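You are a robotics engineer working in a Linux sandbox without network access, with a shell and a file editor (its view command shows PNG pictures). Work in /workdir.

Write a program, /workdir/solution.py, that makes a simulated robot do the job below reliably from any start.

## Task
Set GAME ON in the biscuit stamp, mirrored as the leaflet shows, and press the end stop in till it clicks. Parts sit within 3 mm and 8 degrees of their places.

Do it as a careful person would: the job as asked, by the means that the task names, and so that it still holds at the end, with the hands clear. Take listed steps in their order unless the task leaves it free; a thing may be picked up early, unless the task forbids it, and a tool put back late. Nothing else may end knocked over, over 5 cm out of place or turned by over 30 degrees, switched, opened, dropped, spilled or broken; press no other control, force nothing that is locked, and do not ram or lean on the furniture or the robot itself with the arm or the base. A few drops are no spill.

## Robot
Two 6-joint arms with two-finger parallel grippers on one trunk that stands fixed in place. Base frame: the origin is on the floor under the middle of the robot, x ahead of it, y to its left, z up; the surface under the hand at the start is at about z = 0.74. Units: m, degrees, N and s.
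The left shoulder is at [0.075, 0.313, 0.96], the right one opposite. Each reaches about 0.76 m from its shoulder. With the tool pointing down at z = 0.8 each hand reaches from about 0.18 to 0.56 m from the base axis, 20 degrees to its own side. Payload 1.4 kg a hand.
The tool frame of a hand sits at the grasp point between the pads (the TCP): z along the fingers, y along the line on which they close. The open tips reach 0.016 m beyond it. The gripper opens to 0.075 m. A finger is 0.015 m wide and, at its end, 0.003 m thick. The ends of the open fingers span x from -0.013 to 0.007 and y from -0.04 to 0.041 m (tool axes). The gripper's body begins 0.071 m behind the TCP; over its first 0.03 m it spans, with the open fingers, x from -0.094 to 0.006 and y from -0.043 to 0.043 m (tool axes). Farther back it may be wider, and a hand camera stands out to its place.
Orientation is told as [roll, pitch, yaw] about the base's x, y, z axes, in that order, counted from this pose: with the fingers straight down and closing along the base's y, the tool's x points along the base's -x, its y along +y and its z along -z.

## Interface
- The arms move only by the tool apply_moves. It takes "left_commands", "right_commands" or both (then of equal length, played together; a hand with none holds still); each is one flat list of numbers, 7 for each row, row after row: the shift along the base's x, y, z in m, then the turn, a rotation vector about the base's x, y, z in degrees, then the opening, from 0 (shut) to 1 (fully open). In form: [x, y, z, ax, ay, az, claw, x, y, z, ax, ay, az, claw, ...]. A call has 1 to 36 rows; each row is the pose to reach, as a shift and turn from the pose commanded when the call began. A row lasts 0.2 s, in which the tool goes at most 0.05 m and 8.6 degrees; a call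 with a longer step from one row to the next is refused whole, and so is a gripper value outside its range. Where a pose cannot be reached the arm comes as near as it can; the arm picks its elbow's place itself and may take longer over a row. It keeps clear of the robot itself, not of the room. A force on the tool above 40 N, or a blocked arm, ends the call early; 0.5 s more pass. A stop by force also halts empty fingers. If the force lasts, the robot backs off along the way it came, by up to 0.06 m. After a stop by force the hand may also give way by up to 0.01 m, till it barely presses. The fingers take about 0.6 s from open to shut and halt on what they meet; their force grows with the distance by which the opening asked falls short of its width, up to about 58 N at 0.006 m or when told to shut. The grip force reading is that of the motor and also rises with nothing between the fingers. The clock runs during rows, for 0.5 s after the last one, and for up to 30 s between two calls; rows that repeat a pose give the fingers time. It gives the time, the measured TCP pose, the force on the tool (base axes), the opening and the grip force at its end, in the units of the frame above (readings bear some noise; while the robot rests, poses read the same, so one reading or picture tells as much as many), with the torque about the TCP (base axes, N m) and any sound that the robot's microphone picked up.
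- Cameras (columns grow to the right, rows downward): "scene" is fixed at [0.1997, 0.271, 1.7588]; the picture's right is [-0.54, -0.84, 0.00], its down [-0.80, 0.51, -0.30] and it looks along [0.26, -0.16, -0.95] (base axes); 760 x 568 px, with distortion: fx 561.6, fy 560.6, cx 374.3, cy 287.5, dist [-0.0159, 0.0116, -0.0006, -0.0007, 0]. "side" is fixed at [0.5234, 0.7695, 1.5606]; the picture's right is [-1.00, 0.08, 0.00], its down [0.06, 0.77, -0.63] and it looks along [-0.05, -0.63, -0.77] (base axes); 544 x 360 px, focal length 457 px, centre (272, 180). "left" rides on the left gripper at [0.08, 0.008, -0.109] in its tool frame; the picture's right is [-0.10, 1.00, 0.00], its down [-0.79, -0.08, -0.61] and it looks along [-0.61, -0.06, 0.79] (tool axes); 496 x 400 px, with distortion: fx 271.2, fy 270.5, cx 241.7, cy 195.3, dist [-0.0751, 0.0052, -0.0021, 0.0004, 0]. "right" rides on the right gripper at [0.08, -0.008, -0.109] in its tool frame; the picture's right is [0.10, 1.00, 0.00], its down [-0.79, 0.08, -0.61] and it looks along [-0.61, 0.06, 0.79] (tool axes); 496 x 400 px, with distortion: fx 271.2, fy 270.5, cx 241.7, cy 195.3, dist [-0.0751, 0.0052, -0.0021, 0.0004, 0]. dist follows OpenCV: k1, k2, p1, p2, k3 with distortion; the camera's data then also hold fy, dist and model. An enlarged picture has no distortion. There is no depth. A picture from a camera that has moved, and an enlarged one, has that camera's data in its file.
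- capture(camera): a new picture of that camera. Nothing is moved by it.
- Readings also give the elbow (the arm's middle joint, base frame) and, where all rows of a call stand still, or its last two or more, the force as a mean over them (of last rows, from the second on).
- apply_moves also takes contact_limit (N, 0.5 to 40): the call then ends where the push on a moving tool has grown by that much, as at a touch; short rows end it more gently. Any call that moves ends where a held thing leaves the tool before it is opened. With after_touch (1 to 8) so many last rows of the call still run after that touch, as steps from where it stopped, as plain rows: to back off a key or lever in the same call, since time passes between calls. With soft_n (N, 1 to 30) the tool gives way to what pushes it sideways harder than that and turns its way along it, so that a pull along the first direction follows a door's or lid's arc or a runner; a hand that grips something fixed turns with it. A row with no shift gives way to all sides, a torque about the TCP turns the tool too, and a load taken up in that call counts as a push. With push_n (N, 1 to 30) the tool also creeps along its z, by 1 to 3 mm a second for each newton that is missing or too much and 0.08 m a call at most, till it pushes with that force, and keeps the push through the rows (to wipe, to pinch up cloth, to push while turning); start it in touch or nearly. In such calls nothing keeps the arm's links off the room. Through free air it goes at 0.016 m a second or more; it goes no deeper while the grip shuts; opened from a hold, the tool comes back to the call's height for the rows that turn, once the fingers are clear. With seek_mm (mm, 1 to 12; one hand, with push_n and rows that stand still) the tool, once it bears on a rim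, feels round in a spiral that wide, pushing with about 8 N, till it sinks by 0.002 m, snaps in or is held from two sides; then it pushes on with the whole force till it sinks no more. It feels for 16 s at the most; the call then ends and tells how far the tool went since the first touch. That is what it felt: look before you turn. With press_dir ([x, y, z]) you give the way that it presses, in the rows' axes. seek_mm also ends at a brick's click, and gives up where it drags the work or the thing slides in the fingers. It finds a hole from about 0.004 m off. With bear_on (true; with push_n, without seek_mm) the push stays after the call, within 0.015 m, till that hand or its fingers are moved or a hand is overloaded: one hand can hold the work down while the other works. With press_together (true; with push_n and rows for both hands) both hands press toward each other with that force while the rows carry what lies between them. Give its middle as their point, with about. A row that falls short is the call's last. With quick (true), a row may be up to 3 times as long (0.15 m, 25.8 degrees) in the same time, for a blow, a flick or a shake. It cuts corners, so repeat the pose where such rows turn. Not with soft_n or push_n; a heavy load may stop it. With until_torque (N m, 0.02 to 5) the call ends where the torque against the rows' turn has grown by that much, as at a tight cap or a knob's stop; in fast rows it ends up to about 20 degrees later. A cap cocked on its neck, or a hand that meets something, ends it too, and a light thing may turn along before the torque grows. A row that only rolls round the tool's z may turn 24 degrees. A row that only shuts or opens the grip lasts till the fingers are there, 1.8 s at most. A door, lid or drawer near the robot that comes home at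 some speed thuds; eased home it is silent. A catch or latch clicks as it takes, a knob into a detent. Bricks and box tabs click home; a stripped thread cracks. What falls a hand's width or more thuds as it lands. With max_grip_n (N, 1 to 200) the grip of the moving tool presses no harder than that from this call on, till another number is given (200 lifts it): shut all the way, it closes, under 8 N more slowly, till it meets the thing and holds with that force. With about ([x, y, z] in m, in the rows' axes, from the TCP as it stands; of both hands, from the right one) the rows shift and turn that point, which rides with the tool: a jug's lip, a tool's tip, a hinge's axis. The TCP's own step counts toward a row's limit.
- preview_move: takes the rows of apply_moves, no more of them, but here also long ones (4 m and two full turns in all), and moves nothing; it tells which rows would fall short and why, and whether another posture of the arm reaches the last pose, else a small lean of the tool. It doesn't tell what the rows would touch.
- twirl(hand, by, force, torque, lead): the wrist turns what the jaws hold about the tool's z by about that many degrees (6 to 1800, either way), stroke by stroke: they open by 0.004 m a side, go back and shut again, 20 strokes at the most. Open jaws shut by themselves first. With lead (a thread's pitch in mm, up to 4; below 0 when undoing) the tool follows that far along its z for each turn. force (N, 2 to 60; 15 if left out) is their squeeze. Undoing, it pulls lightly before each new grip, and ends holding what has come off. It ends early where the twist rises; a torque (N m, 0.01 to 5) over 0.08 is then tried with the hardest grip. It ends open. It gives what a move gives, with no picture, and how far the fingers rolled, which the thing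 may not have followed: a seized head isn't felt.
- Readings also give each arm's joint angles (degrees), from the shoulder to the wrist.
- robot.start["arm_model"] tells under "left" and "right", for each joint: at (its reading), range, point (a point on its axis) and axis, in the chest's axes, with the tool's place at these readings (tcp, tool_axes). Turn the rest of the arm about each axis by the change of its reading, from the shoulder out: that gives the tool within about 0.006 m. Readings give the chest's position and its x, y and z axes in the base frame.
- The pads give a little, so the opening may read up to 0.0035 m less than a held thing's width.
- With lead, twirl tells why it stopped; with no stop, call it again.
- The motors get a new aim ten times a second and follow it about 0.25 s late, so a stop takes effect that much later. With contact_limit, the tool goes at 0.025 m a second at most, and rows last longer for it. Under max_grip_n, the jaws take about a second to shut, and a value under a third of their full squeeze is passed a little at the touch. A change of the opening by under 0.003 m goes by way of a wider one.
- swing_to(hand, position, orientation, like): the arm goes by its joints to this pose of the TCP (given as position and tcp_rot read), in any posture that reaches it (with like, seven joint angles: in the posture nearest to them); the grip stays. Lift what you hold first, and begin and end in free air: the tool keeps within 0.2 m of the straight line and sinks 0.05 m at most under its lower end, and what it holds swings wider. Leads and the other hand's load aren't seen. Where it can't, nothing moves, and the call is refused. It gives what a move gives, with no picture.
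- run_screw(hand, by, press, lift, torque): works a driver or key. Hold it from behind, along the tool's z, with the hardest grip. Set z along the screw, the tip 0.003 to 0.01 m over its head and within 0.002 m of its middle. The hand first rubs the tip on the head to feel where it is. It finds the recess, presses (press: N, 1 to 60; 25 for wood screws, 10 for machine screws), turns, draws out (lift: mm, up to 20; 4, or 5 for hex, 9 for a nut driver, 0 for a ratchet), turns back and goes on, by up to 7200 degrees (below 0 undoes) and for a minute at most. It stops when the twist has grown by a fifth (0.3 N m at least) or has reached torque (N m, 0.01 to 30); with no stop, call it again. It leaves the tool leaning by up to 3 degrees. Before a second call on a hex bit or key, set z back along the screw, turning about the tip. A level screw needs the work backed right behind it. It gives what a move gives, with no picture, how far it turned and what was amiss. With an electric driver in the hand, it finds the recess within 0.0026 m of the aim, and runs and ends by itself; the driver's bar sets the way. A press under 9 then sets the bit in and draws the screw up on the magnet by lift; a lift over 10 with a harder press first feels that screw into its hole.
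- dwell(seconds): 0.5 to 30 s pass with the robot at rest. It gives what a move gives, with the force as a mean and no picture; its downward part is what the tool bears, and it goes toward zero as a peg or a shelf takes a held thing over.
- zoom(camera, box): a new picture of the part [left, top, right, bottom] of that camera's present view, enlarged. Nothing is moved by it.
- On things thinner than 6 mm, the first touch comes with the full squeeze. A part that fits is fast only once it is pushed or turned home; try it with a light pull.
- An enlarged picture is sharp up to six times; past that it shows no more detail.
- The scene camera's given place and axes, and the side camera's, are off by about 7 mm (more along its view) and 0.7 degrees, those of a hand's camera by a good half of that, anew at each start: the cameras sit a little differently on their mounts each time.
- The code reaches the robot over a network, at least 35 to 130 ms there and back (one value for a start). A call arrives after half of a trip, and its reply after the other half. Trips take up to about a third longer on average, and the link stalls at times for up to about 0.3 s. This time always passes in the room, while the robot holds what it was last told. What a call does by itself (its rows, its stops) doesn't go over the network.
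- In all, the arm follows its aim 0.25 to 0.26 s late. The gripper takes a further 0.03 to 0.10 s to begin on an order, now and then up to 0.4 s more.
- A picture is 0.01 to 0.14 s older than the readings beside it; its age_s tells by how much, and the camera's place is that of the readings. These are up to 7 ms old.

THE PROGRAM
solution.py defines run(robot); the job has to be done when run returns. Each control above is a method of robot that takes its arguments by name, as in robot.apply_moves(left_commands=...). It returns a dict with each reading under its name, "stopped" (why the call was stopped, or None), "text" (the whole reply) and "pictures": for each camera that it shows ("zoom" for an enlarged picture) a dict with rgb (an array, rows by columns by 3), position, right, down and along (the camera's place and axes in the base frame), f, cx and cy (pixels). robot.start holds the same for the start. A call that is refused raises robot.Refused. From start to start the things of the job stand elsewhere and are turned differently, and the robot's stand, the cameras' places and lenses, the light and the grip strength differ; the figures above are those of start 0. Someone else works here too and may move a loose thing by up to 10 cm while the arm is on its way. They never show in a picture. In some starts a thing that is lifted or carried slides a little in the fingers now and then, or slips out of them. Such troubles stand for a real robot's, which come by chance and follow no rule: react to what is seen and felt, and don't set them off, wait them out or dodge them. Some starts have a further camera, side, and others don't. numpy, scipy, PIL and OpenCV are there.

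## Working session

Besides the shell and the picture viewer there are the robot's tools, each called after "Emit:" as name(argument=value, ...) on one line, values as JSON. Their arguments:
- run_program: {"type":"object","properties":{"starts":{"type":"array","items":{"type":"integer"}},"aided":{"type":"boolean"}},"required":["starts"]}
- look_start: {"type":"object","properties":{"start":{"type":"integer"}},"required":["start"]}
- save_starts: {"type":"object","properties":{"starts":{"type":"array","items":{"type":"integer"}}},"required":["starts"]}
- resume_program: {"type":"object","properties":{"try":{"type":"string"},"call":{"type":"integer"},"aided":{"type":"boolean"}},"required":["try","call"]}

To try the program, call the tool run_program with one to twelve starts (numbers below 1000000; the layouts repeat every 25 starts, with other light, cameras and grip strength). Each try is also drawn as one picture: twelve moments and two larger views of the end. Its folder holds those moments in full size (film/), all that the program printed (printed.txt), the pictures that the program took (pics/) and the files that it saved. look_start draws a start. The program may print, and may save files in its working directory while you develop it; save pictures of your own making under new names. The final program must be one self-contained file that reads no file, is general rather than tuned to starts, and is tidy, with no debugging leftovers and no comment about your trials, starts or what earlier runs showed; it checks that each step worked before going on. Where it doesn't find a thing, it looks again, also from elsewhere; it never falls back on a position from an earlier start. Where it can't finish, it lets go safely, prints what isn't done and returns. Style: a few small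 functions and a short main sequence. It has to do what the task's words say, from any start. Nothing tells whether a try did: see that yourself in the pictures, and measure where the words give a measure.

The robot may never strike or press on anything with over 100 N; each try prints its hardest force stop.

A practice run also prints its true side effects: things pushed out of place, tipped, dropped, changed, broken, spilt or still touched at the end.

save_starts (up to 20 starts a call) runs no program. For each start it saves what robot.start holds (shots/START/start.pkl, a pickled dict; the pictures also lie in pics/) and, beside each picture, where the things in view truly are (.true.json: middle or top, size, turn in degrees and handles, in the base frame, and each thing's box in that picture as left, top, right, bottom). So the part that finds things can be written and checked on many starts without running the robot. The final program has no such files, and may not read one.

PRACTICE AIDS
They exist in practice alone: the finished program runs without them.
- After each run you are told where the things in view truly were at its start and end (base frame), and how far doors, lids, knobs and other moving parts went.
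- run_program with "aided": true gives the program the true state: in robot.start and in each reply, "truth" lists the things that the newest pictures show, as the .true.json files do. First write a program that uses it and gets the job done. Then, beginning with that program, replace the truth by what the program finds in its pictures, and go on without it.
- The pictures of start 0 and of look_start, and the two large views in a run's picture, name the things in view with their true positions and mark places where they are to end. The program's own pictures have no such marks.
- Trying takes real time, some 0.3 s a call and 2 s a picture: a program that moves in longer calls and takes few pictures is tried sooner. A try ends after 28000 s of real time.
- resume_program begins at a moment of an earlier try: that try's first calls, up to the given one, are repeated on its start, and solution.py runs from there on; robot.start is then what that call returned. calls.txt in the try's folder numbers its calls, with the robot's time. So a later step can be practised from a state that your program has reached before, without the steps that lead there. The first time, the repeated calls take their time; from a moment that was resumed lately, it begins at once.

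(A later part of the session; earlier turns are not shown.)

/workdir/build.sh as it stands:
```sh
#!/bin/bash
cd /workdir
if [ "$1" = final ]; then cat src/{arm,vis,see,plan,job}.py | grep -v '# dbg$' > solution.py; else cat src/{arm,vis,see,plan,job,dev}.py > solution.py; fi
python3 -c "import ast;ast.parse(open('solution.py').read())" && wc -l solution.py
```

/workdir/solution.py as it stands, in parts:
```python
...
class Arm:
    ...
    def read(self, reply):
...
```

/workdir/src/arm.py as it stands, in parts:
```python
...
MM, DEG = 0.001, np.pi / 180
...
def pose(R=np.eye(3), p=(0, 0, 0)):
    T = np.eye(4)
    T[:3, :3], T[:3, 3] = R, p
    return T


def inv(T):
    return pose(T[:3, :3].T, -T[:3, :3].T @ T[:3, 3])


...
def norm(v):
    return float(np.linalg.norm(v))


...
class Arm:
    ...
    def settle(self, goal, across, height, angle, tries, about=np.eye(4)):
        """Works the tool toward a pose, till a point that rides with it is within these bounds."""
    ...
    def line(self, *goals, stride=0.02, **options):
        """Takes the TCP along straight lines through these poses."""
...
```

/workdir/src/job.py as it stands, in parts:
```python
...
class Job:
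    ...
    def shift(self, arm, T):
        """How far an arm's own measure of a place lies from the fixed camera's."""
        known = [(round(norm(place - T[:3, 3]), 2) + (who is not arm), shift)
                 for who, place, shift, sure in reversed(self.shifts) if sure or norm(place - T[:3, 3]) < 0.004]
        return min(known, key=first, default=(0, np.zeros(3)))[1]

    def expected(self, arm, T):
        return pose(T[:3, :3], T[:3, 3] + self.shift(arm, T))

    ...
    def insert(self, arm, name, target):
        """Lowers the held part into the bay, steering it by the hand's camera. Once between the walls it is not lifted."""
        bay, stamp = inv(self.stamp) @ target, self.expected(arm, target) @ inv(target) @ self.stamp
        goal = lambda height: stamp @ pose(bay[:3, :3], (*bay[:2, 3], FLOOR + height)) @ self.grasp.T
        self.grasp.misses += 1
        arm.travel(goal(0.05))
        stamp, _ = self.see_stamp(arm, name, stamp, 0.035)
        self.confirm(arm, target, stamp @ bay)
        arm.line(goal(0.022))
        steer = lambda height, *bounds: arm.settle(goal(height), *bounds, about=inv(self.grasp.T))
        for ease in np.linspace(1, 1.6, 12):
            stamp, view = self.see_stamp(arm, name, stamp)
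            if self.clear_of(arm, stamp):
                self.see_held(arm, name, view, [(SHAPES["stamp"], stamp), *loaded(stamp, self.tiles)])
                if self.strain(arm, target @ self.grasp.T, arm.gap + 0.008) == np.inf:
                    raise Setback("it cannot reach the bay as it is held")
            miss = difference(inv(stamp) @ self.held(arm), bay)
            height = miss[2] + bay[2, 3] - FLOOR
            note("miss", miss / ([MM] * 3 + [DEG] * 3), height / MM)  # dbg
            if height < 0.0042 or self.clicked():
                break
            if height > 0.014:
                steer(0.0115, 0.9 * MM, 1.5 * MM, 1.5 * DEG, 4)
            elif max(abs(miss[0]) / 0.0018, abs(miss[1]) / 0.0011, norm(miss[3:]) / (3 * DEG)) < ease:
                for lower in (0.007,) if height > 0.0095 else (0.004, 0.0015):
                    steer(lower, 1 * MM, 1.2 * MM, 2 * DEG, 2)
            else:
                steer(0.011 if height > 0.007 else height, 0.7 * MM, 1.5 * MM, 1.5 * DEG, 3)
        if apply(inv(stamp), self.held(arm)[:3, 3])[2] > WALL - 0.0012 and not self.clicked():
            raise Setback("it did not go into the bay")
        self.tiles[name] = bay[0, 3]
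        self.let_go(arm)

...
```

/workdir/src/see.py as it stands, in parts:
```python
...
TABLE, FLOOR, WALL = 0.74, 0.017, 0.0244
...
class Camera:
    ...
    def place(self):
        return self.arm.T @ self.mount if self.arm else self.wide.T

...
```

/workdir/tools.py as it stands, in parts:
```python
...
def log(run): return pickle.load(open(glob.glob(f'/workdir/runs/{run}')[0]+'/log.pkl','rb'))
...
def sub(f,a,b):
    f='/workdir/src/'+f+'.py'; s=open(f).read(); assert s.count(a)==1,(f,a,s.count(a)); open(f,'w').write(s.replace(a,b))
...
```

```bash
cd /workdir && python3 lg.py 025_start40 610 700 see_stamp see_held miss gap SETBACK off | cut -c1-170; cat lg.py; cat v3.py
```

```text
610 gap 17.70 17.80
612 see_held stop 0.87 <1.1 -0.1 25.3|-179.9 5.2 -0.1> [-1.4 -0.1 -0.9 0.1 0.2 -0.1]
615 see_stamp 0.66 <422.2 280.2 735.8|0.5 -1.8 96.2>
617 see_stamp 0.90 <420.8 286.8 735.0|0.4 -1.8 95.9>
617 see_held stop 0.73 <1.1 -0.1 25.3|-179.9 5.2 -0.1> [-0.0 0.0 -0.0 0.0 0.0 0.0]
617 miss [-8.3 -0.0 19.2 -0.3 0.2 0.5] 22.70
622 see_stamp 0.84 <421.2 289.4 734.2|0.4 -1.8 96.3>
622 see_held stop 0.74 <1.1 -0.1 25.3|-179.9 5.2 -0.1> [0.0 0.0 -0.0 0.0 0.0 0.0]
622 miss [-6.8 -0.3 17.3 -0.5 1.5 -0.7] 20.81
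627 see_stamp 0.81 <421.0 289.9 734.2|0.4 -1.9 96.2>
627 see_held stop 0.70 <1.1 -0.1 25.3|-179.9 5.2 -0.1> [0.0 0.0 -0.0 0.0 0.0 0.0]
627 miss [-6.8 -0.3 17.3 -0.4 1.6 -0.5] 20.84
632 see_stamp 0.86 <421.1 290.1 734.0|0.4 -1.9 96.1>
632 see_held stop 0.82 <1.1 -0.1 25.3|-179.9 5.2 -0.1> [0.0 0.0 -0.0 0.0 0.0 0.0]
632 miss [-6.8 -0.3 17.3 -0.4 1.6 -0.4] 20.79
637 see_stamp 0.86 <421.3 290.2 734.0|0.4 -1.9 96.1>
637 see_held stop 0.92 <1.1 -0.1 25.3|-179.9 5.2 -0.1> [0.0 0.0 -0.0 0.0 0.0 0.0]
637 miss [-6.6 -0.3 17.2 -0.5 1.7 -0.4] 20.75
642 see_stamp 0.85 <421.5 290.1 734.0|0.4 -1.9 96.1>
642 see_held stop 0.93 <1.1 -0.1 25.3|-179.9 5.2 -0.1> [0.0 -0.0 0.0 0.0 0.0 0.0]
642 miss [-6.6 -0.4 17.2 -0.4 1.7 -0.2] 20.74
647 see_stamp 0.85 <421.7 290.2 733.9|0.4 -1.9 96.0>
647 see_held stop 0.75 <1.1 -0.1 25.3|-179.9 5.2 -0.1> [-0.0 -0.0 -0.0 0.0 0.0 0.0]
647 miss [-6.5 -0.4 17.2 -0.5 1.8 -0.2] 20.68
652 see_stamp 0.86 <421.7 290.3 734.0|0.3 -1.9 96.0>
652 see_held stop 0.90 <1.1 -0.1 25.3|-179.9 5.2 -0.1> [0.0 0.0 -0.0 0.0 0.0 0.0]
652 miss [-6.5 -0.4 17.2 -0.4 1.7 -0.1] 20.69
657 see_stamp 0.88 <421.9 290.4 733.8|0.3 -1.9 95.9>
657 see_held stop 0.81 <1.1 -0.1 25.3|-179.9 5.2 -0.1> [0.0 -0.0 0.0 0.0 0.0 0.0]
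657 miss [-6.5 -0.4 17.2 -0.4 1.7 -0.0] 20.69
662 see_stamp 0.85 <422.0 290.5 733.7|0.3 -1.9 96.0>
662 see_held stop 0.84 <1.1 -0.1 25.3|-179.9 5.2 -0.1> [-0.0 0.0 -0.0 0.0 0.0 0.0]
662 miss [-6.6 -0.4 17.2 -0.3 1.7 0.2] 20.66
667 see_stamp 0.81 <421.8 290.5 733.6|0.3 -1.9 95.8>
667 see_held stop 0.85 <1.1 -0.1 25.3|-179.9 5.2 -0.1> [-0.0 0.0 -0.0 0.0 0.0 0.0]
667 miss [-6.8 -0.5 17.1 -0.3 1.8 -0.0] 20.62
672 see_stamp 0.86 <421.9 290.5 733.7|0.2 -2.0 95.8>
672 see_held stop 0.89 <1.1 -0.1 25.3|-179.9 5.2 -0.1> [-0.0 0.0 -0.0 0.0 0.0 0.0]
672 miss [-7.0 -0.5 17.0 -0.2 2.0 -0.1] 20.51
676 SETBACK stop it did not go into the bay
680 off stop [-327.4 433.5 -756.9 -0.7 0.2 -94.5]
682 see_stamp 0.75 <422.1 290.7 735.3|0.1 -1.7 95.9>
684 see_stamp 0.85 <422.7 290.3 734.7|0.1 -1.7 95.8>
684 see_held stop 0.79 <1.0 0.2 27.8|-179.9 5.1 -0.1> [-0.1 0.2 2.5 0.0 -0.0 0.0]
684 miss [-0.6 -2.5 15.4 -0.3 -0.0 -0.2] 18.86
689 see_stamp 0.89 <423.1 289.6 735.7|-0.0 -1.8 95.7>
689 see_held stop 0.69 <1.0 0.2 27.8|-179.9 5.1 -0.1> [0.0 0.0 -0.0 0.0 0.0 0.0]
689 miss [0.2 0.3 7.2 0.3 0.5 0.1] 10.75
692 see_stamp 0.81 <422.6 289.1 735.1|-0.0 -1.7 95.7>
692 miss [1.2 -0.9 3.4 0.3 0.6 0.1] 6.86
697 see_stamp 0.84 <422.5 289.6 734.7|0.0 -1.9 95.8>
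697 miss [-0.3 0.4 -1.5 0.7 1.0 0.4] 2.02
from tools import *
import sys,glob
g=lib('arm'); MM,DEG=g['MM'],g['DEG']
def fmt(v):
    if isinstance(v,np.ndarray) and v.shape==(4,4):
        R=v[:3,:3]; return '<%.1f %.1f %.1f|%.1f %.1f %.1f>'%(*v[:3,3]*1000,np.arctan2(R[2,1],R[2,2])/DEG,-np.arcsin(R[2,0])/DEG,np.arctan2(R[1,0],R[0,0])/DEG)
    if isinstance(v,np.ndarray) and v.shape==(3,3): return 'R(tilt %.0f)'%(np.arccos(min(1,-v[2,2]))/DEG)
    if isinstance(v,np.ndarray): return '['+' '.join('%.1f'%x for x in v.ravel())+']'
    if isinstance(v,(float,np.floating)): return '%.2f'%v
    if isinstance(v,list): return '['+' '.join(fmt(x) for x in v)+']' if len(v)<5 and not any(isinstance(x,tuple) for x in v) else '[%d]'%len(v)
    return str(v)
if __name__=='__main__':
    L=pickle.load(open(glob.glob(f'runs/{sys.argv[1]}')[0]+'/log.pkl','rb'))
    lo,hi=(int(sys.argv[2]),int(sys.argv[3])) if len(sys.argv)>3 and sys.argv[2].isdigit() else (0,1e9)
    only=[a for a in sys.argv[2:] if not a.isdigit()]
    n=0;last=-1
    for e in L:
        if e[0]!='note':
            n=e[1]
            if lo<=n<=hi and e[0] in('apply_moves','swing_to','dwell') and ('moves' in only or e[3].get('stopped') or 'heard' in e[3]):
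                r=e[3]; h='left' if 'left_commands' in e[2] or e[2].get('hand')=='left' else 'right'; c=e[2].get(h+'_commands',[0]*7)
                print(f"   {n} {h[0]} t={r['t']:.0f} rows={len(c)//7} cmd={fmt(np.array(c[-7:-4])*1000)} p={fmt(np.array(r[h+'_position'])*1000)} F={fmt(np.array(r[h+'_contact_force']))} gap={r[h+'_finger_gap']*1000:.1f}",r.get('stopped') or '',r.get('heard',''))
        elif lo<=n<=hi and e[1][0]!='aim' and (not [o for o in only if o!='moves'] or e[1][0] in only): print(n,*[fmt(v) for v in e[1]])
from tools import *
import sys
g=full(); globals().update(g); ims=[]
for a in sys.argv[1:]:
    run,n=a.split(':'); n=int(n); R=Replay(g,run); L=R.r.L
    cap=[e[1] for e in L if e[0]=='capture' and e[1]<n][-1]
    sv=[x for x in R.notes(None,'survey') if x[0]>=n][0]; name,stamp,tile=sv[2:5]
    wide=View(picture(run,cap)); view=View(picture(run,n),None,wide)
    # camera level shift
    cam=Camera(R.r,'scene'); 
    for x in R.notes(None,'stamp'):
        pass
    view.T=view.T.copy()
    zs=[x[0] for x in R.notes(None,'stamp') if x[0]<n][-1]
    v0=View(picture(run,zs),None,wide); s,T=track_stamp(v0,stamp,0.012,np.arange(-6,7,1.5)*DEG,FIXED_DOUBT,{})
    view.T[:3,3]+=stamp[:3,3]-T[:3,3]
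    ims.append(overlay(g,view,[(SHAPES[name],tile,[(SHAPES['stamp'],stamp)])],crop=False,k=2))
sheet(ims,'a.png',2,900)
```

```bash
cd /workdir && cat v1.py; python3 lg.py 025_start46 700 730 moves | cut -c1-150; python3 v1.py 025_start46 636 651 703 728 795 800
```

```text
from tools import *
import sys
g=full(); run=sys.argv[1]; R=Replay(g,run); ims=[]
for n in map(int,sys.argv[2:]):
    arm,view=R.at(n); items=[]
    fing=(g['finger_shape'](arm.gap),arm.T)
    held=[(g['SHAPES'][x[2]],arm.T@x[4]) for x in R.notes(n,'see_held')]
    st=[(g['SHAPES']['stamp'],x[3]) for x in R.notes(n,'see_stamp')]
    tl=[(g['SHAPES'][x[2]],x[4]) for x in R.notes(n,'see_tile')]
    for p,T in held+tl: items.append((p,T,[fing]+st))
    for p,T in st: items.append((p,T,[fing]+held))
    im=overlay(g,view,items,crop=False,k=2); cv2.putText(im,str(n),(10,40),0,1.3,(255,255,0),3); ims.append(im)
sheet(ims,'a.png',3 if len(ims)>4 else 2,660 if len(ims)>4 else 900)
   700 r t=1245 rows=35 cmd=[194.2 226.3 -11.5] p=[500.6 -100.5 834.2] F=[-6.5 -2.8 0.1] gap=17.5  
701 see_stamp 0.78 <497.2 -26.3 737.1|-2.0 -0.6 -88.5>
   702 r t=1250 rows=4 cmd=[8.0 -3.7 -29.4] p=[501.9 -99.9 805.5] F=[-4.9 -1.3 0.9] gap=17.5  
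703 see_stamp 0.89 <500.0 -28.8 736.6|-1.9 -1.1 -88.9>
703 see_held stop 0.85 <3.9 0.0 27.8|180.0 -15.6 -180.0> [0.0 -0.0 0.0 0.0 0.0 0.0]
703 miss [-2.6 -1.6 19.1 0.2 0.4 0.6] 22.61
   704 r t=1252 rows=3 cmd=[1.3 -2.9 -11.2] p=[503.7 -99.7 804.0] F=[-6.9 -2.4 3.0] gap=17.5  
   705 r t=1253 rows=3 cmd=[3.5 -3.3 0.4] p=[505.2 -99.7 803.8] F=[-6.3 -0.4 4.6] gap=17.5  
   706 r t=1254 rows=3 cmd=[-3.1 -1.1 -9.2] p=[506.2 -99.8 803.5] F=[-8.0 -2.8 7.5] gap=17.5  
   707 r t=1255 rows=3 cmd=[1.0 1.0 7.1] p=[506.6 -99.9 803.9] F=[-3.5 -1.4 4.8] gap=17.5  
708 see_stamp 0.90 <500.4 -29.6 736.0|-1.9 -1.3 -88.9>
708 see_held stop 0.76 <3.9 0.0 27.8|180.0 -15.6 -180.0> [-0.0 -0.0 -0.0 0.0 0.0 0.0]
708 miss [-3.5 3.0 18.0 0.7 1.1 -0.2] 21.52
   709 r t=1257 rows=3 cmd=[0.2 -1.9 -0.8] p=[507.8 -100.1 803.7] F=[-6.0 -1.6 4.1] gap=17.5  
   710 r t=1258 rows=3 cmd=[-7.6 -2.1 -0.1] p=[507.5 -100.2 803.7] F=[-5.3 0.0 3.7] gap=17.5  
   711 r t=1259 rows=3 cmd=[-0.8 -1.7 0.0] p=[507.6 -100.6 803.8] F=[-6.2 -1.2 3.3] gap=17.5  
   712 r t=1260 rows=3 cmd=[0.8 1.4 -0.2] p=[507.7 -100.5 803.8] F=[-6.4 -1.0 3.6] gap=17.5  
713 see_stamp 0.89 <499.9 -30.1 735.4|-2.1 -1.6 -88.7>
713 see_held stop 0.69 <3.9 0.0 27.8|180.0 -15.6 -180.0> [-0.0 -0.0 0.0 0.0 0.0 0.0]
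713 miss [-3.0 4.3 18.3 1.0 1.2 -0.0] 21.78
   714 r t=1262 rows=3 cmd=[-1.0 -1.6 -0.2] p=[507.4 -100.9 804.0] F=[-4.5 -0.4 4.3] gap=17.5  
   715 r t=1263 rows=3 cmd=[-2.0 0.7 -0.5] p=[507.2 -100.8 804.0] F=[-2.4 -1.0 4.2] gap=17.5  
   716 r t=1264 rows=3 cmd=[-0.8 0.0 0.4] p=[507.0 -100.9 803.8] F=[-5.3 -1.9 3.6] gap=17.5  
   717 r t=1266 rows=3 cmd=[3.0 -0.3 -0.8] p=[507.8 -101.0 803.8] F=[-2.8 0.3 5.5] gap=17.5  
718 see_stamp 0.89 <500.1 -30.2 735.2|-2.1 -1.8 -88.7>
718 see_held stop 0.68 <3.9 0.0 27.8|180.0 -15.6 -180.0> [0.0 -0.0 -0.0 0.0 0.0 0.0]
718 miss [-2.6 4.1 18.3 1.1 1.3 -0.3] 21.83
   719 r t=1267 rows=3 cmd=[-1.3 0.6 0.8] p=[507.7 -101.1 803.9] F=[-5.1 -2.5 4.2] gap=17.5  
   720 r t=1268 rows=3 cmd=[-1.7 -1.2 -1.1] p=[507.4 -101.5 803.9] F=[-3.8 -1.0 2.7] gap=17.5  
   721 r t=1270 rows=3 cmd=[-0.9 0.9 -0.8] p=[507.3 -101.4 803.8] F=[-2.9 -1.3 5.2] gap=17.5  
   722 r t=1271 rows=3 cmd=[0.3 -0.7 -0.0] p=[507.3 -101.5 803.8] F=[-3.2 0.8 4.0] gap=17.5  
723 see_stamp 0.88 <499.5 -30.2 735.0|-2.2 -1.9 -88.7>
723 see_held stop 0.73 <3.9 0.0 27.8|180.0 -15.6 -180.0> [0.0 0.0 0.0 0.0 0.0 0.0]
723 miss [-1.9 4.0 18.3 0.8 1.4 -0.6] 21.85
   724 r t=1272 rows=3 cmd=[0.6 -0.5 0.3] p=[507.0 -101.6 803.9] F=[-2.2 0.3 5.5] gap=17.5  
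   725 r t=1274 rows=3 cmd=[-2.1 0.7 -0.3] p=[506.8 -101.5 803.9] F=[-4.8 -1.7 4.0] gap=17.5  
   726 r t=1275 rows=3 cmd=[0.2 -0.6 0.1] p=[506.8 -101.6 803.9] F=[-2.2 0.7 5.2] gap=17.5  
   727 r t=1276 rows=3 cmd=[0.1 -0.5 0.0] p=[506.8 -101.7 803.9] F=[-2.4 0.2 5.7] gap=17.5  
728 see_stamp 0.88 <499.2 -30.4 735.1|-2.3 -1.9 -88.8>
728 see_held stop 0.78 <3.9 0.0 27.8|180.0 -15.6 -180.0> [0.0 -0.0 0.0 0.0 0.0 0.0]
728 miss [-1.9 4.0 18.4 0.9 1.4 -0.5] 21.86
   729 r t=1278 rows=3 cmd=[3.2 0.6 0.1] p=[507.1 -101.7 803.9] F=[-5.1 -1.2 5.0] gap=17.5  
   730 r t=1279 rows=3 cmd=[-1.2 -0.6 -0.8] p=[507.3 -101.9 803.9] F=[-0.8 0.4 6.7] gap=17.5  
```

View /workdir/pics/a.png

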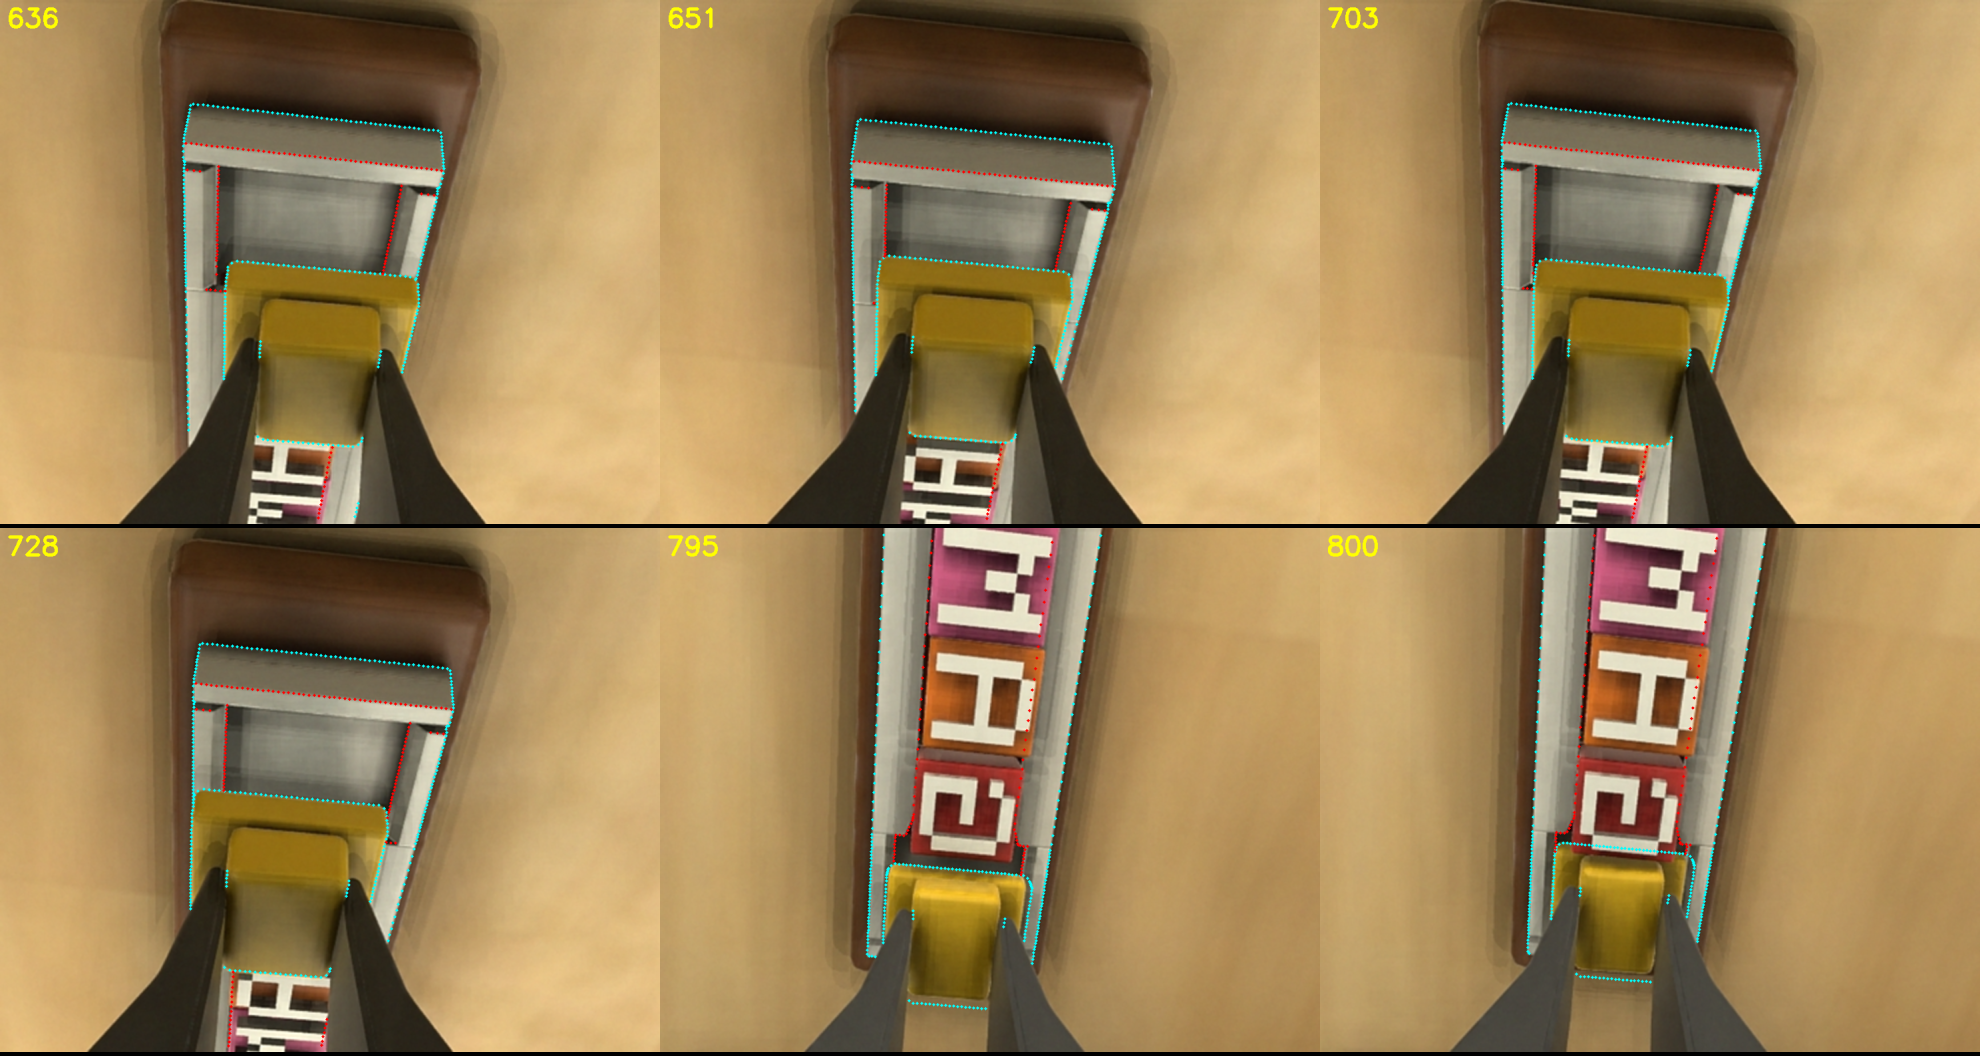

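```bash
cd /workdir && cat > ins2.py <<'E'
from tools import *
import sys
for d in sorted(glob.glob('runs/025_*')+glob.glob('runs/019_*')):
    L=log(os.path.basename(d)); cur=None; out=[]
    for e in L:
        if e[0]!='note': n=e[1]; continue
        a=e[1]
        if a[0]=='plan':
            if cur and cur[0]=='stop' and cur[2]: out.append(cur)
            G=a[4]; T=a[6]; cur=[a[1],np.degrees(np.arctan2(-G[2,0],-G[2,2])),[],None,G,T]
        if a[0]=='survey': stamp=a[2]
        if a[0]=='miss':
            cur[2].append((a[1][0],a[1][1],a[2])); tool=np.linalg.inv(stamp)@cur[5]@cur[4]; cur[3]=tool[0,0]
    if cur and cur[0]=='stop' and cur[2]: out.append(cur)
    for c in out: print(d[5:],'tilt %.0f cam %+.0f'%(c[1],c[3]),' '.join('(%.1f,%.1f|%.1f)'%m for m in (c[2] if len(c[2])<7 else c[2][:3]+c[2][-2:])),len(c[2]))
E
python3 ins2.py
```

```text
019_start13 tilt 20 cam -1 (-4.7,1.0|21.8) (-0.3,-0.5|12.9) (2.1,0.6|7.5) (1.5,0.5|12.7) (-0.4,-0.1|7.7) (-0.1,-0.1|2.1) 6
019_start14 tilt 10 cam +1 (-0.7,-1.7|23.7) (0.2,-0.2|10.1) (-0.2,-0.1|5.9) (0.0,-0.2|2.2) 4
019_start15 tilt -0 cam -1 (1.2,-2.2|23.2) (0.4,-0.4|10.7) (-0.3,1.4|7.7) (-0.3,1.0|8.2) (-0.1,0.3|2.0) 7
019_start16 tilt 10 cam +1 (3.7,2.7|21.0) (-0.1,-0.0|12.6) (0.1,-0.0|6.8) (-0.1,-0.3|2.3) 4
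019_start18 tilt 10 cam +1 (2.4,2.2|18.5) (-1.3,0.0|9.6) (-0.4,-0.2|6.4) (0.3,0.7|4.2) 4
019_start19 tilt 10 cam -1 (-4.1,-3.1|18.1) (-5.4,-1.9|19.3) (-4.3,-0.8|19.0) (0.4,2.9|16.4) (0.6,-0.6|8.5) 12
019_start20 tilt 25 cam -1 (-0.6,-1.6|20.2) (-0.1,-0.4|10.9) (2.0,0.7|4.9) (0.0,0.2|1.4) 4
019_start21 tilt 15 cam +1 (-3.7,-1.0|21.2) (-1.1,1.5|12.3) (0.6,-0.9|12.1) (-0.7,-0.4|5.5) (-0.2,-0.5|1.4) 5
019_start22 tilt 25 cam -1 (0.3,-1.0|19.0) (-0.8,-0.1|8.8) (-1.0,0.1|1.8) 3
019_start23 tilt 10 cam -1 (1.3,-1.2|22.6) (2.8,1.5|8.6) (-1.0,0.4|8.8) (0.6,-0.5|3.0) 4
025_start37 tilt 10 cam +1 (0.2,-0.4|22.3) (-0.5,0.1|9.5) (-0.8,-0.3|1.8) 3
025_start38 tilt 20 cam -1 (-3.6,-0.1|21.3) (-0.9,-1.4|11.3) (1.1,-0.4|10.2) (-0.7,0.2|7.7) (-1.0,-0.4|2.0) 5
025_start39 tilt 10 cam +1 (0.1,-2.8|25.4) (-0.5,-0.9|9.9) (0.2,-0.1|7.9) (-0.1,0.1|0.0) 4
025_start40 tilt 5 cam -1 (-8.3,-0.0|22.7) (-6.8,-0.3|20.8) (-6.8,-0.3|20.8) (-6.8,-0.5|20.6) (-7.0,-0.5|20.5) 12
025_start40 tilt 5 cam -1 (-0.6,-2.5|18.9) (0.2,0.3|10.7) (1.2,-0.9|6.9) (-0.3,0.4|2.0) 4
025_start41 tilt 10 cam +1 (3.8,0.1|20.9) (0.8,0.4|11.7) (0.7,0.3|6.6) (0.1,0.2|2.5) 4
025_start42 tilt 20 cam -1 (-4.4,0.2|22.8) (0.3,0.3|10.5) (-0.6,-0.5|7.7) (-0.5,-0.0|1.7) 4
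025_start43 tilt 10 cam +1 (0.2,1.6|16.2) (-0.5,0.1|11.5) (-0.3,-0.8|6.9) (-0.1,0.1|1.7) 4
025_start44 tilt 10 cam -1 (1.4,-3.0|15.7) (-0.0,-0.7|9.1) (-0.6,0.1|2.5) 3
025_start45 tilt 25 cam -1 (-1.7,-1.2|21.6) (-0.5,-1.3|11.3) (1.3,2.0|12.7) (-0.2,0.6|12.0) (-1.0,-0.5|7.2) (-0.1,-0.3|1.6) 6
025_start46 tilt 15 cam +1 (-3.8,-3.0|21.4) (-2.4,-1.1|18.6) (-2.2,-0.4|18.6) (-1.6,2.5|18.3) (-1.5,2.7|18.3) 12
025_start46 tilt 16 cam +1 (-2.6,-1.6|22.6) (-3.5,3.0|21.5) (-3.0,4.3|21.8) (-3.7,2.2|21.4) (-3.7,2.2|21.3) 12
025_start46 tilt -10 cam -1 (0.1,-0.8|23.2) 1
025_start46 tilt 15 cam +1 (-0.7,-0.5|17.9) (1.3,0.2|12.3) (2.0,-1.7|5.6) (-0.8,0.3|4.6) (-0.8,1.1|4.2) 5
025_start47 tilt 25 cam -1 (-3.0,2.1|20.7) (0.9,-0.9|11.5) (-2.4,1.2|5.1) (-0.3,-0.4|5.2) (-0.3,-0.7|5.0) (-1.7,0.1|1.0) 6
025_start48 tilt 10 cam -1 (1.7,2.5|20.1) (0.3,0.1|9.8) (-0.7,0.6|7.4) (-0.5,-0.2|2.1) 4
```

```bash
cd /workdir && cp -r src src_025 && python3 - <<'E'
from tools import *
sub('job','''if sure or norm(place - T[:3, 3]) < 0.004]''','''if sure or norm(place[:2] - T[:2, 3]) < 0.012]''')
sub('job','''        """Lowers the held part into the bay, steering it by the hand's camera. Once between the walls it is not lifted."""
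        bay, stamp = inv(self.stamp) @ target, self.expected(arm, target) @ inv(target) @ self.stamp
        goal = lambda height: stamp @ pose(bay[:3, :3], (*bay[:2, 3], FLOOR + height)) @ self.grasp.T
        self.grasp.misses += 1
''','''        """Lowers the held part into the bay, steering it by the hand's camera. Once between the walls it is not lifted.
        The stop first goes down well behind the last tile, so as not to catch on it."""
        bay, stamp = inv(self.stamp) @ target, self.expected(arm, target) @ inv(target) @ self.stamp
        goal = lambda height, back=0.0: stamp @ pose(p=(back, 0, FLOOR + height - bay[2, 3])) @ bay @ self.grasp.T
        steer = lambda T, *bounds: arm.settle(T, *bounds, about=inv(self.grasp.T))
        wide = 0.006 * (name == "stop")
        self.grasp.misses += 1
''')
sub('job','''        arm.line(goal(0.022))
        steer = lambda height, *bounds: arm.settle(goal(height), *bounds, about=inv(self.grasp.T))
''','''        arm.line(goal(0.022 + wide, wide))
''')
sub('job','''            if height > 0.014:
                steer(0.0115, 0.9 * MM, 1.5 * MM, 1.5 * DEG, 4)
''','''            if wide and height > 0.017 and miss[0] < 0.002:
                steer(goal(0.026, wide), 1.5 * MM, 2 * MM, 2 * DEG, 3)
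            elif height > 0.014:
                steer(goal(0.0115, wide), 0.9 * MM, 1.5 * MM, 1.5 * DEG, 4)
''')
sub('job','steer(lower, 1 * MM','steer(goal(lower), 1 * MM')
sub('job','steer(0.011 if height > 0.007 else height, 0.7','steer(goal(0.011 if height > 0.007 else height), 0.7')
E
grep -n "def insert" -A42 src/job.py; python3 lg.py 025_start43 survey plan see_tile SETBACK see_stamp | grep -B4 -A3 SETBACK | cut -c1-170; python3 lg.py 025_start47 survey plan see_tile SETBACK | grep -B3 -A3 SETBACK | cut -c1-170;  python3 lg.py 025_start48 survey plan see_tile SETBACK | grep -B3 -A3 SETBACK | cut -c1-170; python3 lg.py 025_start46 1 30 survey plan see_tile SETBACK | cut -c1-170
```

```text
231:    def insert(self, arm, name, target):
232-        """Lowers the held part into the bay, steering it by the hand's camera. Once between the walls it is not lifted.
233-        The stop first goes down well behind the last tile, so as not to catch on it."""
234-        bay, stamp = inv(self.stamp) @ target, self.expected(arm, target) @ inv(target) @ self.stamp
235-        goal = lambda height, back=0.0: stamp @ pose(p=(back, 0, FLOOR + height - bay[2, 3])) @ bay @ self.grasp.T
236-        steer = lambda T, *bounds: arm.settle(T, *bounds, about=inv(self.grasp.T))
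237-        wide = 0.006 * (name == "stop")
238-        self.grasp.misses += 1
239-        arm.travel(goal(0.05))
240-        stamp, _ = self.see_stamp(arm, name, stamp, 0.035)
241-        self.confirm(arm, target, stamp @ bay)
242-        arm.line(goal(0.022 + wide, wide))
243-        for ease in np.linspace(1, 1.6, 12):
244-            stamp, view = self.see_stamp(arm, name, stamp)
245-            if self.clear_of(arm, stamp):
246-                self.see_held(arm, name, view, [(SHAPES["stamp"], stamp), *loaded(stamp, self.tiles)])
247-                if self.strain(arm, target @ self.grasp.T, arm.gap + 0.008) == np.inf:
248-                    raise Setback("it cannot reach the bay as it is held")
249-            miss = difference(inv(stamp) @ self.held(arm), bay)
250-            height = miss[2] + bay[2, 3] - FLOOR
251-            note("miss", miss / ([MM] * 3 + [DEG] * 3), height / MM)  # dbg
252-            if height < 0.0042 or self.clicked():
253-                break
254-            if wide and height > 0.017 and miss[0] < 0.002:
255-                steer(goal(0.026, wide), 1.5 * MM, 2 * MM, 2 * DEG, 3)
256-            elif height > 0.014:
257-                steer(goal(0.0115, wide), 0.9 * MM, 1.5 * MM, 1.5 * DEG, 4)
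258-            elif max(abs(miss[0]) / 0.0018, abs(miss[1]) / 0.0011, norm(miss[3:]) / (3 * DEG)) < ease:
259-                for lower in (0.007,) if height > 0.0095 else (0.004, 0.0015):
260-                    steer(goal(lower), 1 * MM, 1.2 * MM, 2 * DEG, 2)
261-            else:
262-                steer(goal(0.011 if height > 0.007 else height), 0.7 * MM, 1.5 * MM, 1.5 * DEG, 3)
263-        if apply(inv(stamp), self.held(arm)[:3, 3])[2] > WALL - 0.0012 and not self.clicked():
264-            raise Setback("it did not go into the bay")
265-        self.tiles[name] = bay[0, 3]
266-        self.let_go(arm)
267-
268-    def come_over(self, arm, name, T):
269-        """Brings the shut fingers high over a pose at the stamp, and gives the stamp as seen from there."""
270-        x = self.tiles[name]
271-        place = in_stamp(self.stamp, x)
272-        shift = pose(p=self.shift(arm, place))
273-        arm.line(raised(shift @ T, 0.045), stride=0.03, opening=0)
360 survey M <492.2 -85.8 740.0|-0.1 -0.5 -89.2> <492.4 -92.3 757.1|-0.2 -0.7 -88.4> [15]
363 survey A <492.3 -85.8 740.0|-0.2 -0.5 -89.2> <395.9 -303.5 740.5|0.5 0.5 138.3> [13]
363 plan A 0.36 right <0.9 -0.0 27.6|180.0 10.0 -0.0> 0.00 <493.3 -156.8 761.1|-0.2 -0.5 -89.2> True
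365 see_tile A 0.00 <432.4 -244.3 740.3|0.5 0.5 150.3> <13.5 54.3 82.8|178.1 9.8 -11.9> 0.26
365 SETBACK A it is not where it was seen
370 survey A <492.2 -85.8 740.0|-0.1 -0.5 -89.2> <372.6 -211.2 739.8|0.5 0.4 139.8> [13]
370 plan A 0.36 right <1.6 -0.0 27.6|180.0 10.0 -0.0> 0.00 <493.2 -156.8 761.1|-0.1 -0.5 -89.2> True
372 see_tile A 0.66 <377.5 -197.1 739.4|-4.2 2.3 137.0> <6.8 -2.1 85.2|176.2 8.1 2.7> 0.81
--
433 survey A <492.2 -85.8 740.0|-0.2 -0.5 -89.2> <492.5 -112.1 757.3|-0.2 -0.6 -89.3> [13]
436 survey G <492.3 -85.8 740.0|-0.2 -0.5 -89.2> <616.6 191.5 737.4|-0.1 -0.3 -40.3> [11]
436 plan G 3.42 left <-3.7 -0.0 27.8|180.0 25.0 180.0> 0.00 <350.0 0.0 740.0|0.0 -0.0 -120.0> False
439 see_tile G 0.66 <621.2 184.6 737.2|0.9 -0.3 -40.8> <8.4 -17.3 93.3|-179.1 -25.1 -179.5> 0.75
439 SETBACK G something may have been moved
444 survey G <492.2 -85.8 740.0|-0.2 -0.5 -89.2> <617.5 192.0 735.3|-0.3 -0.4 -40.3> [11]
444 plan G 4.51 left <-1.4 0.0 32.1|180.0 25.0 180.0> 0.00 <350.0 0.0 740.0|0.0 -0.0 -120.0> False
447 see_tile G 0.60 <620.7 184.5 738.4|0.9 -0.8 -40.9> <31.1 -2.1 75.6|-179.4 -24.7 -179.2> 0.86
530 survey stop <431.6 -17.9 740.0|-0.3 -0.4 8.3> <331.7 53.1 741.4|-0.0 -0.6 140.6> [9]
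530 plan stop 1.40 left <3.7 -0.0 27.8|180.0 25.0 -0.0> 0.00 <501.8 -7.4 761.0|0.3 0.4 -171.7> True
533 see_tile stop 0.00 <354.7 16.3 739.6|-0.0 -0.6 144.6> <-9.2 -16.2 95.9|178.0 24.6 -4.1> 0.00
533 SETBACK stop it is not where it was seen
539 survey stop <431.6 -17.9 740.0|-0.3 -0.4 8.3> <421.7 34.9 740.0|0.0 -0.3 142.1> [10]
539 plan stop 1.41 left <3.1 -0.0 27.8|180.0 25.0 -0.0> 0.00 <501.8 -7.4 761.0|0.3 0.4 -171.7> True
542 see_tile stop 0.96 <424.3 39.7 740.1|-0.6 0.3 140.7> <27.7 1.2 79.1|179.9 24.4 1.4> 0.84
230 survey E <393.5 110.0 740.0|-0.6 0.5 0.6> <376.1 29.4 740.1|0.4 -0.1 66.4> [15]
230 plan E 0.58 left <0.0 0.9 27.6|180.0 10.0 90.0> 0.00 <464.8 111.0 759.9|-0.6 0.5 0.6> True
233 see_tile E 0.00 <429.4 -12.5 738.8|0.4 -0.1 66.4> <-35.1 -11.7 91.3|-169.8 0.1 90.3> 0.00
233 SETBACK E it is not where it was seen
239 survey E <393.5 110.0 740.0|-0.6 0.4 0.6> <280.4 58.1 739.2|0.3 0.2 72.1> [15]
239 plan E 1.80 left <-0.0 -2.2 26.1|180.0 -5.0 90.0> 0.00 <464.8 111.0 759.9|-0.6 0.4 0.6> True
242 see_tile E 0.79 <292.5 40.7 739.4|-0.5 1.2 69.8> <-5.0 -3.7 84.2|174.7 -0.3 92.4> 0.86
12 survey N <498.2 -43.1 740.0|-0.4 -0.9 -89.1> <422.2 -115.2 738.9|-0.1 0.7 47.9> [17]
12 plan N 0.52 right <-0.9 -0.0 27.6|180.0 10.0 180.0> 0.00 <499.4 -113.9 761.6|0.4 0.9 90.9> True
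15 see_tile N 0.07 <386.1 -138.3 738.0|-0.8 0.9 58.3> <54.0 11.7 79.0|-178.8 -10.2 169.1> 0.16
15 SETBACK N it is not where it was seen
21 survey N <498.1 -43.1 740.0|-0.4 -0.9 -89.1> <373.2 -147.1 740.5|0.1 0.4 60.3> [18]
21 plan N 0.57 right <0.0 0.7 27.6|180.0 10.0 90.0> 0.00 <499.4 -114.0 761.7|0.4 0.9 90.9> True
23 see_tile N 0.96 <374.4 -132.0 736.5|1.7 0.9 60.9> <20.8 12.7 86.6|-168.3 -0.7 89.2> 0.76
25 see_tile N 0.97 <375.1 -131.6 737.5|1.8 1.0 60.7> <6.5 1.5 48.2|-169.9 -0.0 90.0> 0.85
```

```bash
cd /workdir && ./build.sh final && cat > tidy.py <<'E'
import ast,re
src=open('solution.py').read(); tree=ast.parse(src)
loads={n.id for n in ast.walk(tree) if isinstance(n,ast.Name) and isinstance(n.ctx,ast.Load)}|{n.attr for n in ast.walk(tree) if isinstance(n,ast.Attribute) and isinstance(n.ctx,ast.Load)}
for n in ast.walk(tree):
    if isinstance(n,(ast.FunctionDef,ast.ClassDef)) and n.name not in loads and not n.name.startswith('__'): print('unused def',n.name)
    if isinstance(n,ast.Attribute) and isinstance(n.ctx,ast.Store) and n.attr not in loads: print('unused attr',n.attr)
    if isinstance(n,(ast.Import,ast.ImportFrom)):
        for a in n.names:
            if (a.asname or a.name) not in loads: print('unused import',a.name)
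    if isinstance(n,ast.FunctionDef):
        st={x.id for x in ast.walk(n) if isinstance(x,ast.Name) and isinstance(x.ctx,ast.Store)}|{a.arg for a in n.args.args}
        ld={x.id for x in ast.walk(n) if isinstance(x,ast.Name) and isinstance(x.ctx,ast.Load)}
        if st-ld-{'_','self'}: print('unused local',n.name,st-ld-{'_','self'})
for n in tree.body:
    if isinstance(n,(ast.Assign,)):
        for x in ast.walk(n):
            if isinstance(x,ast.Name) and isinstance(x.ctx,ast.Store) and x.id not in loads: print('unused global',x.id)
print('note' in loads, max(map(len,src.splitlines())), sum(len(l)>120 for l in src.splitlines()))
print([l for l in src.splitlines() if '#' in l])
print(sorted(((n.end_lineno-n.lineno+1,n.name) for n in ast.walk(tree) if isinstance(n,ast.FunctionDef)),reverse=True)[:14])
E
python3 tidy.py; awk 'length>120{print FILENAME":"FNR": "length}' src/{arm,vis,see,plan,job}.py
```

```text
1376 solution.py
unused local follow {'start'}
False 136 15
['# ---------------------------------------------------------------- shapes (in mm)', '# ---------------------------------------------------------------- pictures', '# ---------------------------------------------------------------- fitting shapes to pictures', '# ---------------------------------------------------------------- finding the parts', '# ---------------------------------------------------------------- choosing grasps', '# ---------------------------------------------------------------- the job', '    # ------------------------------------------------------------ the table as a whole', '    # ------------------------------------------------------------ looking from a hand', '    # ------------------------------------------------------------ the steps']
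[(39, 'search'), (35, 'insert'), (32, 'slide'), (27, 'visible_edges'), (27, 'advance'), (26, 'pick'), (26, 'edge_offsets'), (25, 'fit'), (25, 'find_tile'), (21, 'plan'), (19, 'press'), (18, 'strain'), (18, 'follow'), (16, 'track_stamp')]
src/arm.py:96: 121
src/vis.py:203: 126
src/vis.py:252: 127
src/see.py:144: 132
src/see.py:147: 126
src/see.py:151: 125
src/see.py:200: 128
src/see.py:202: 136
src/see.py:206: 123
src/plan.py:23: 122
src/plan.py:28: 128
src/plan.py:70: 122
src/job.py:108: 124
src/job.py:134: 125
src/job.py:152: 136
src/job.py:181: 132
src/job.py:313: 144
src/job.py:374: 128
src/job.py:419: 128
```

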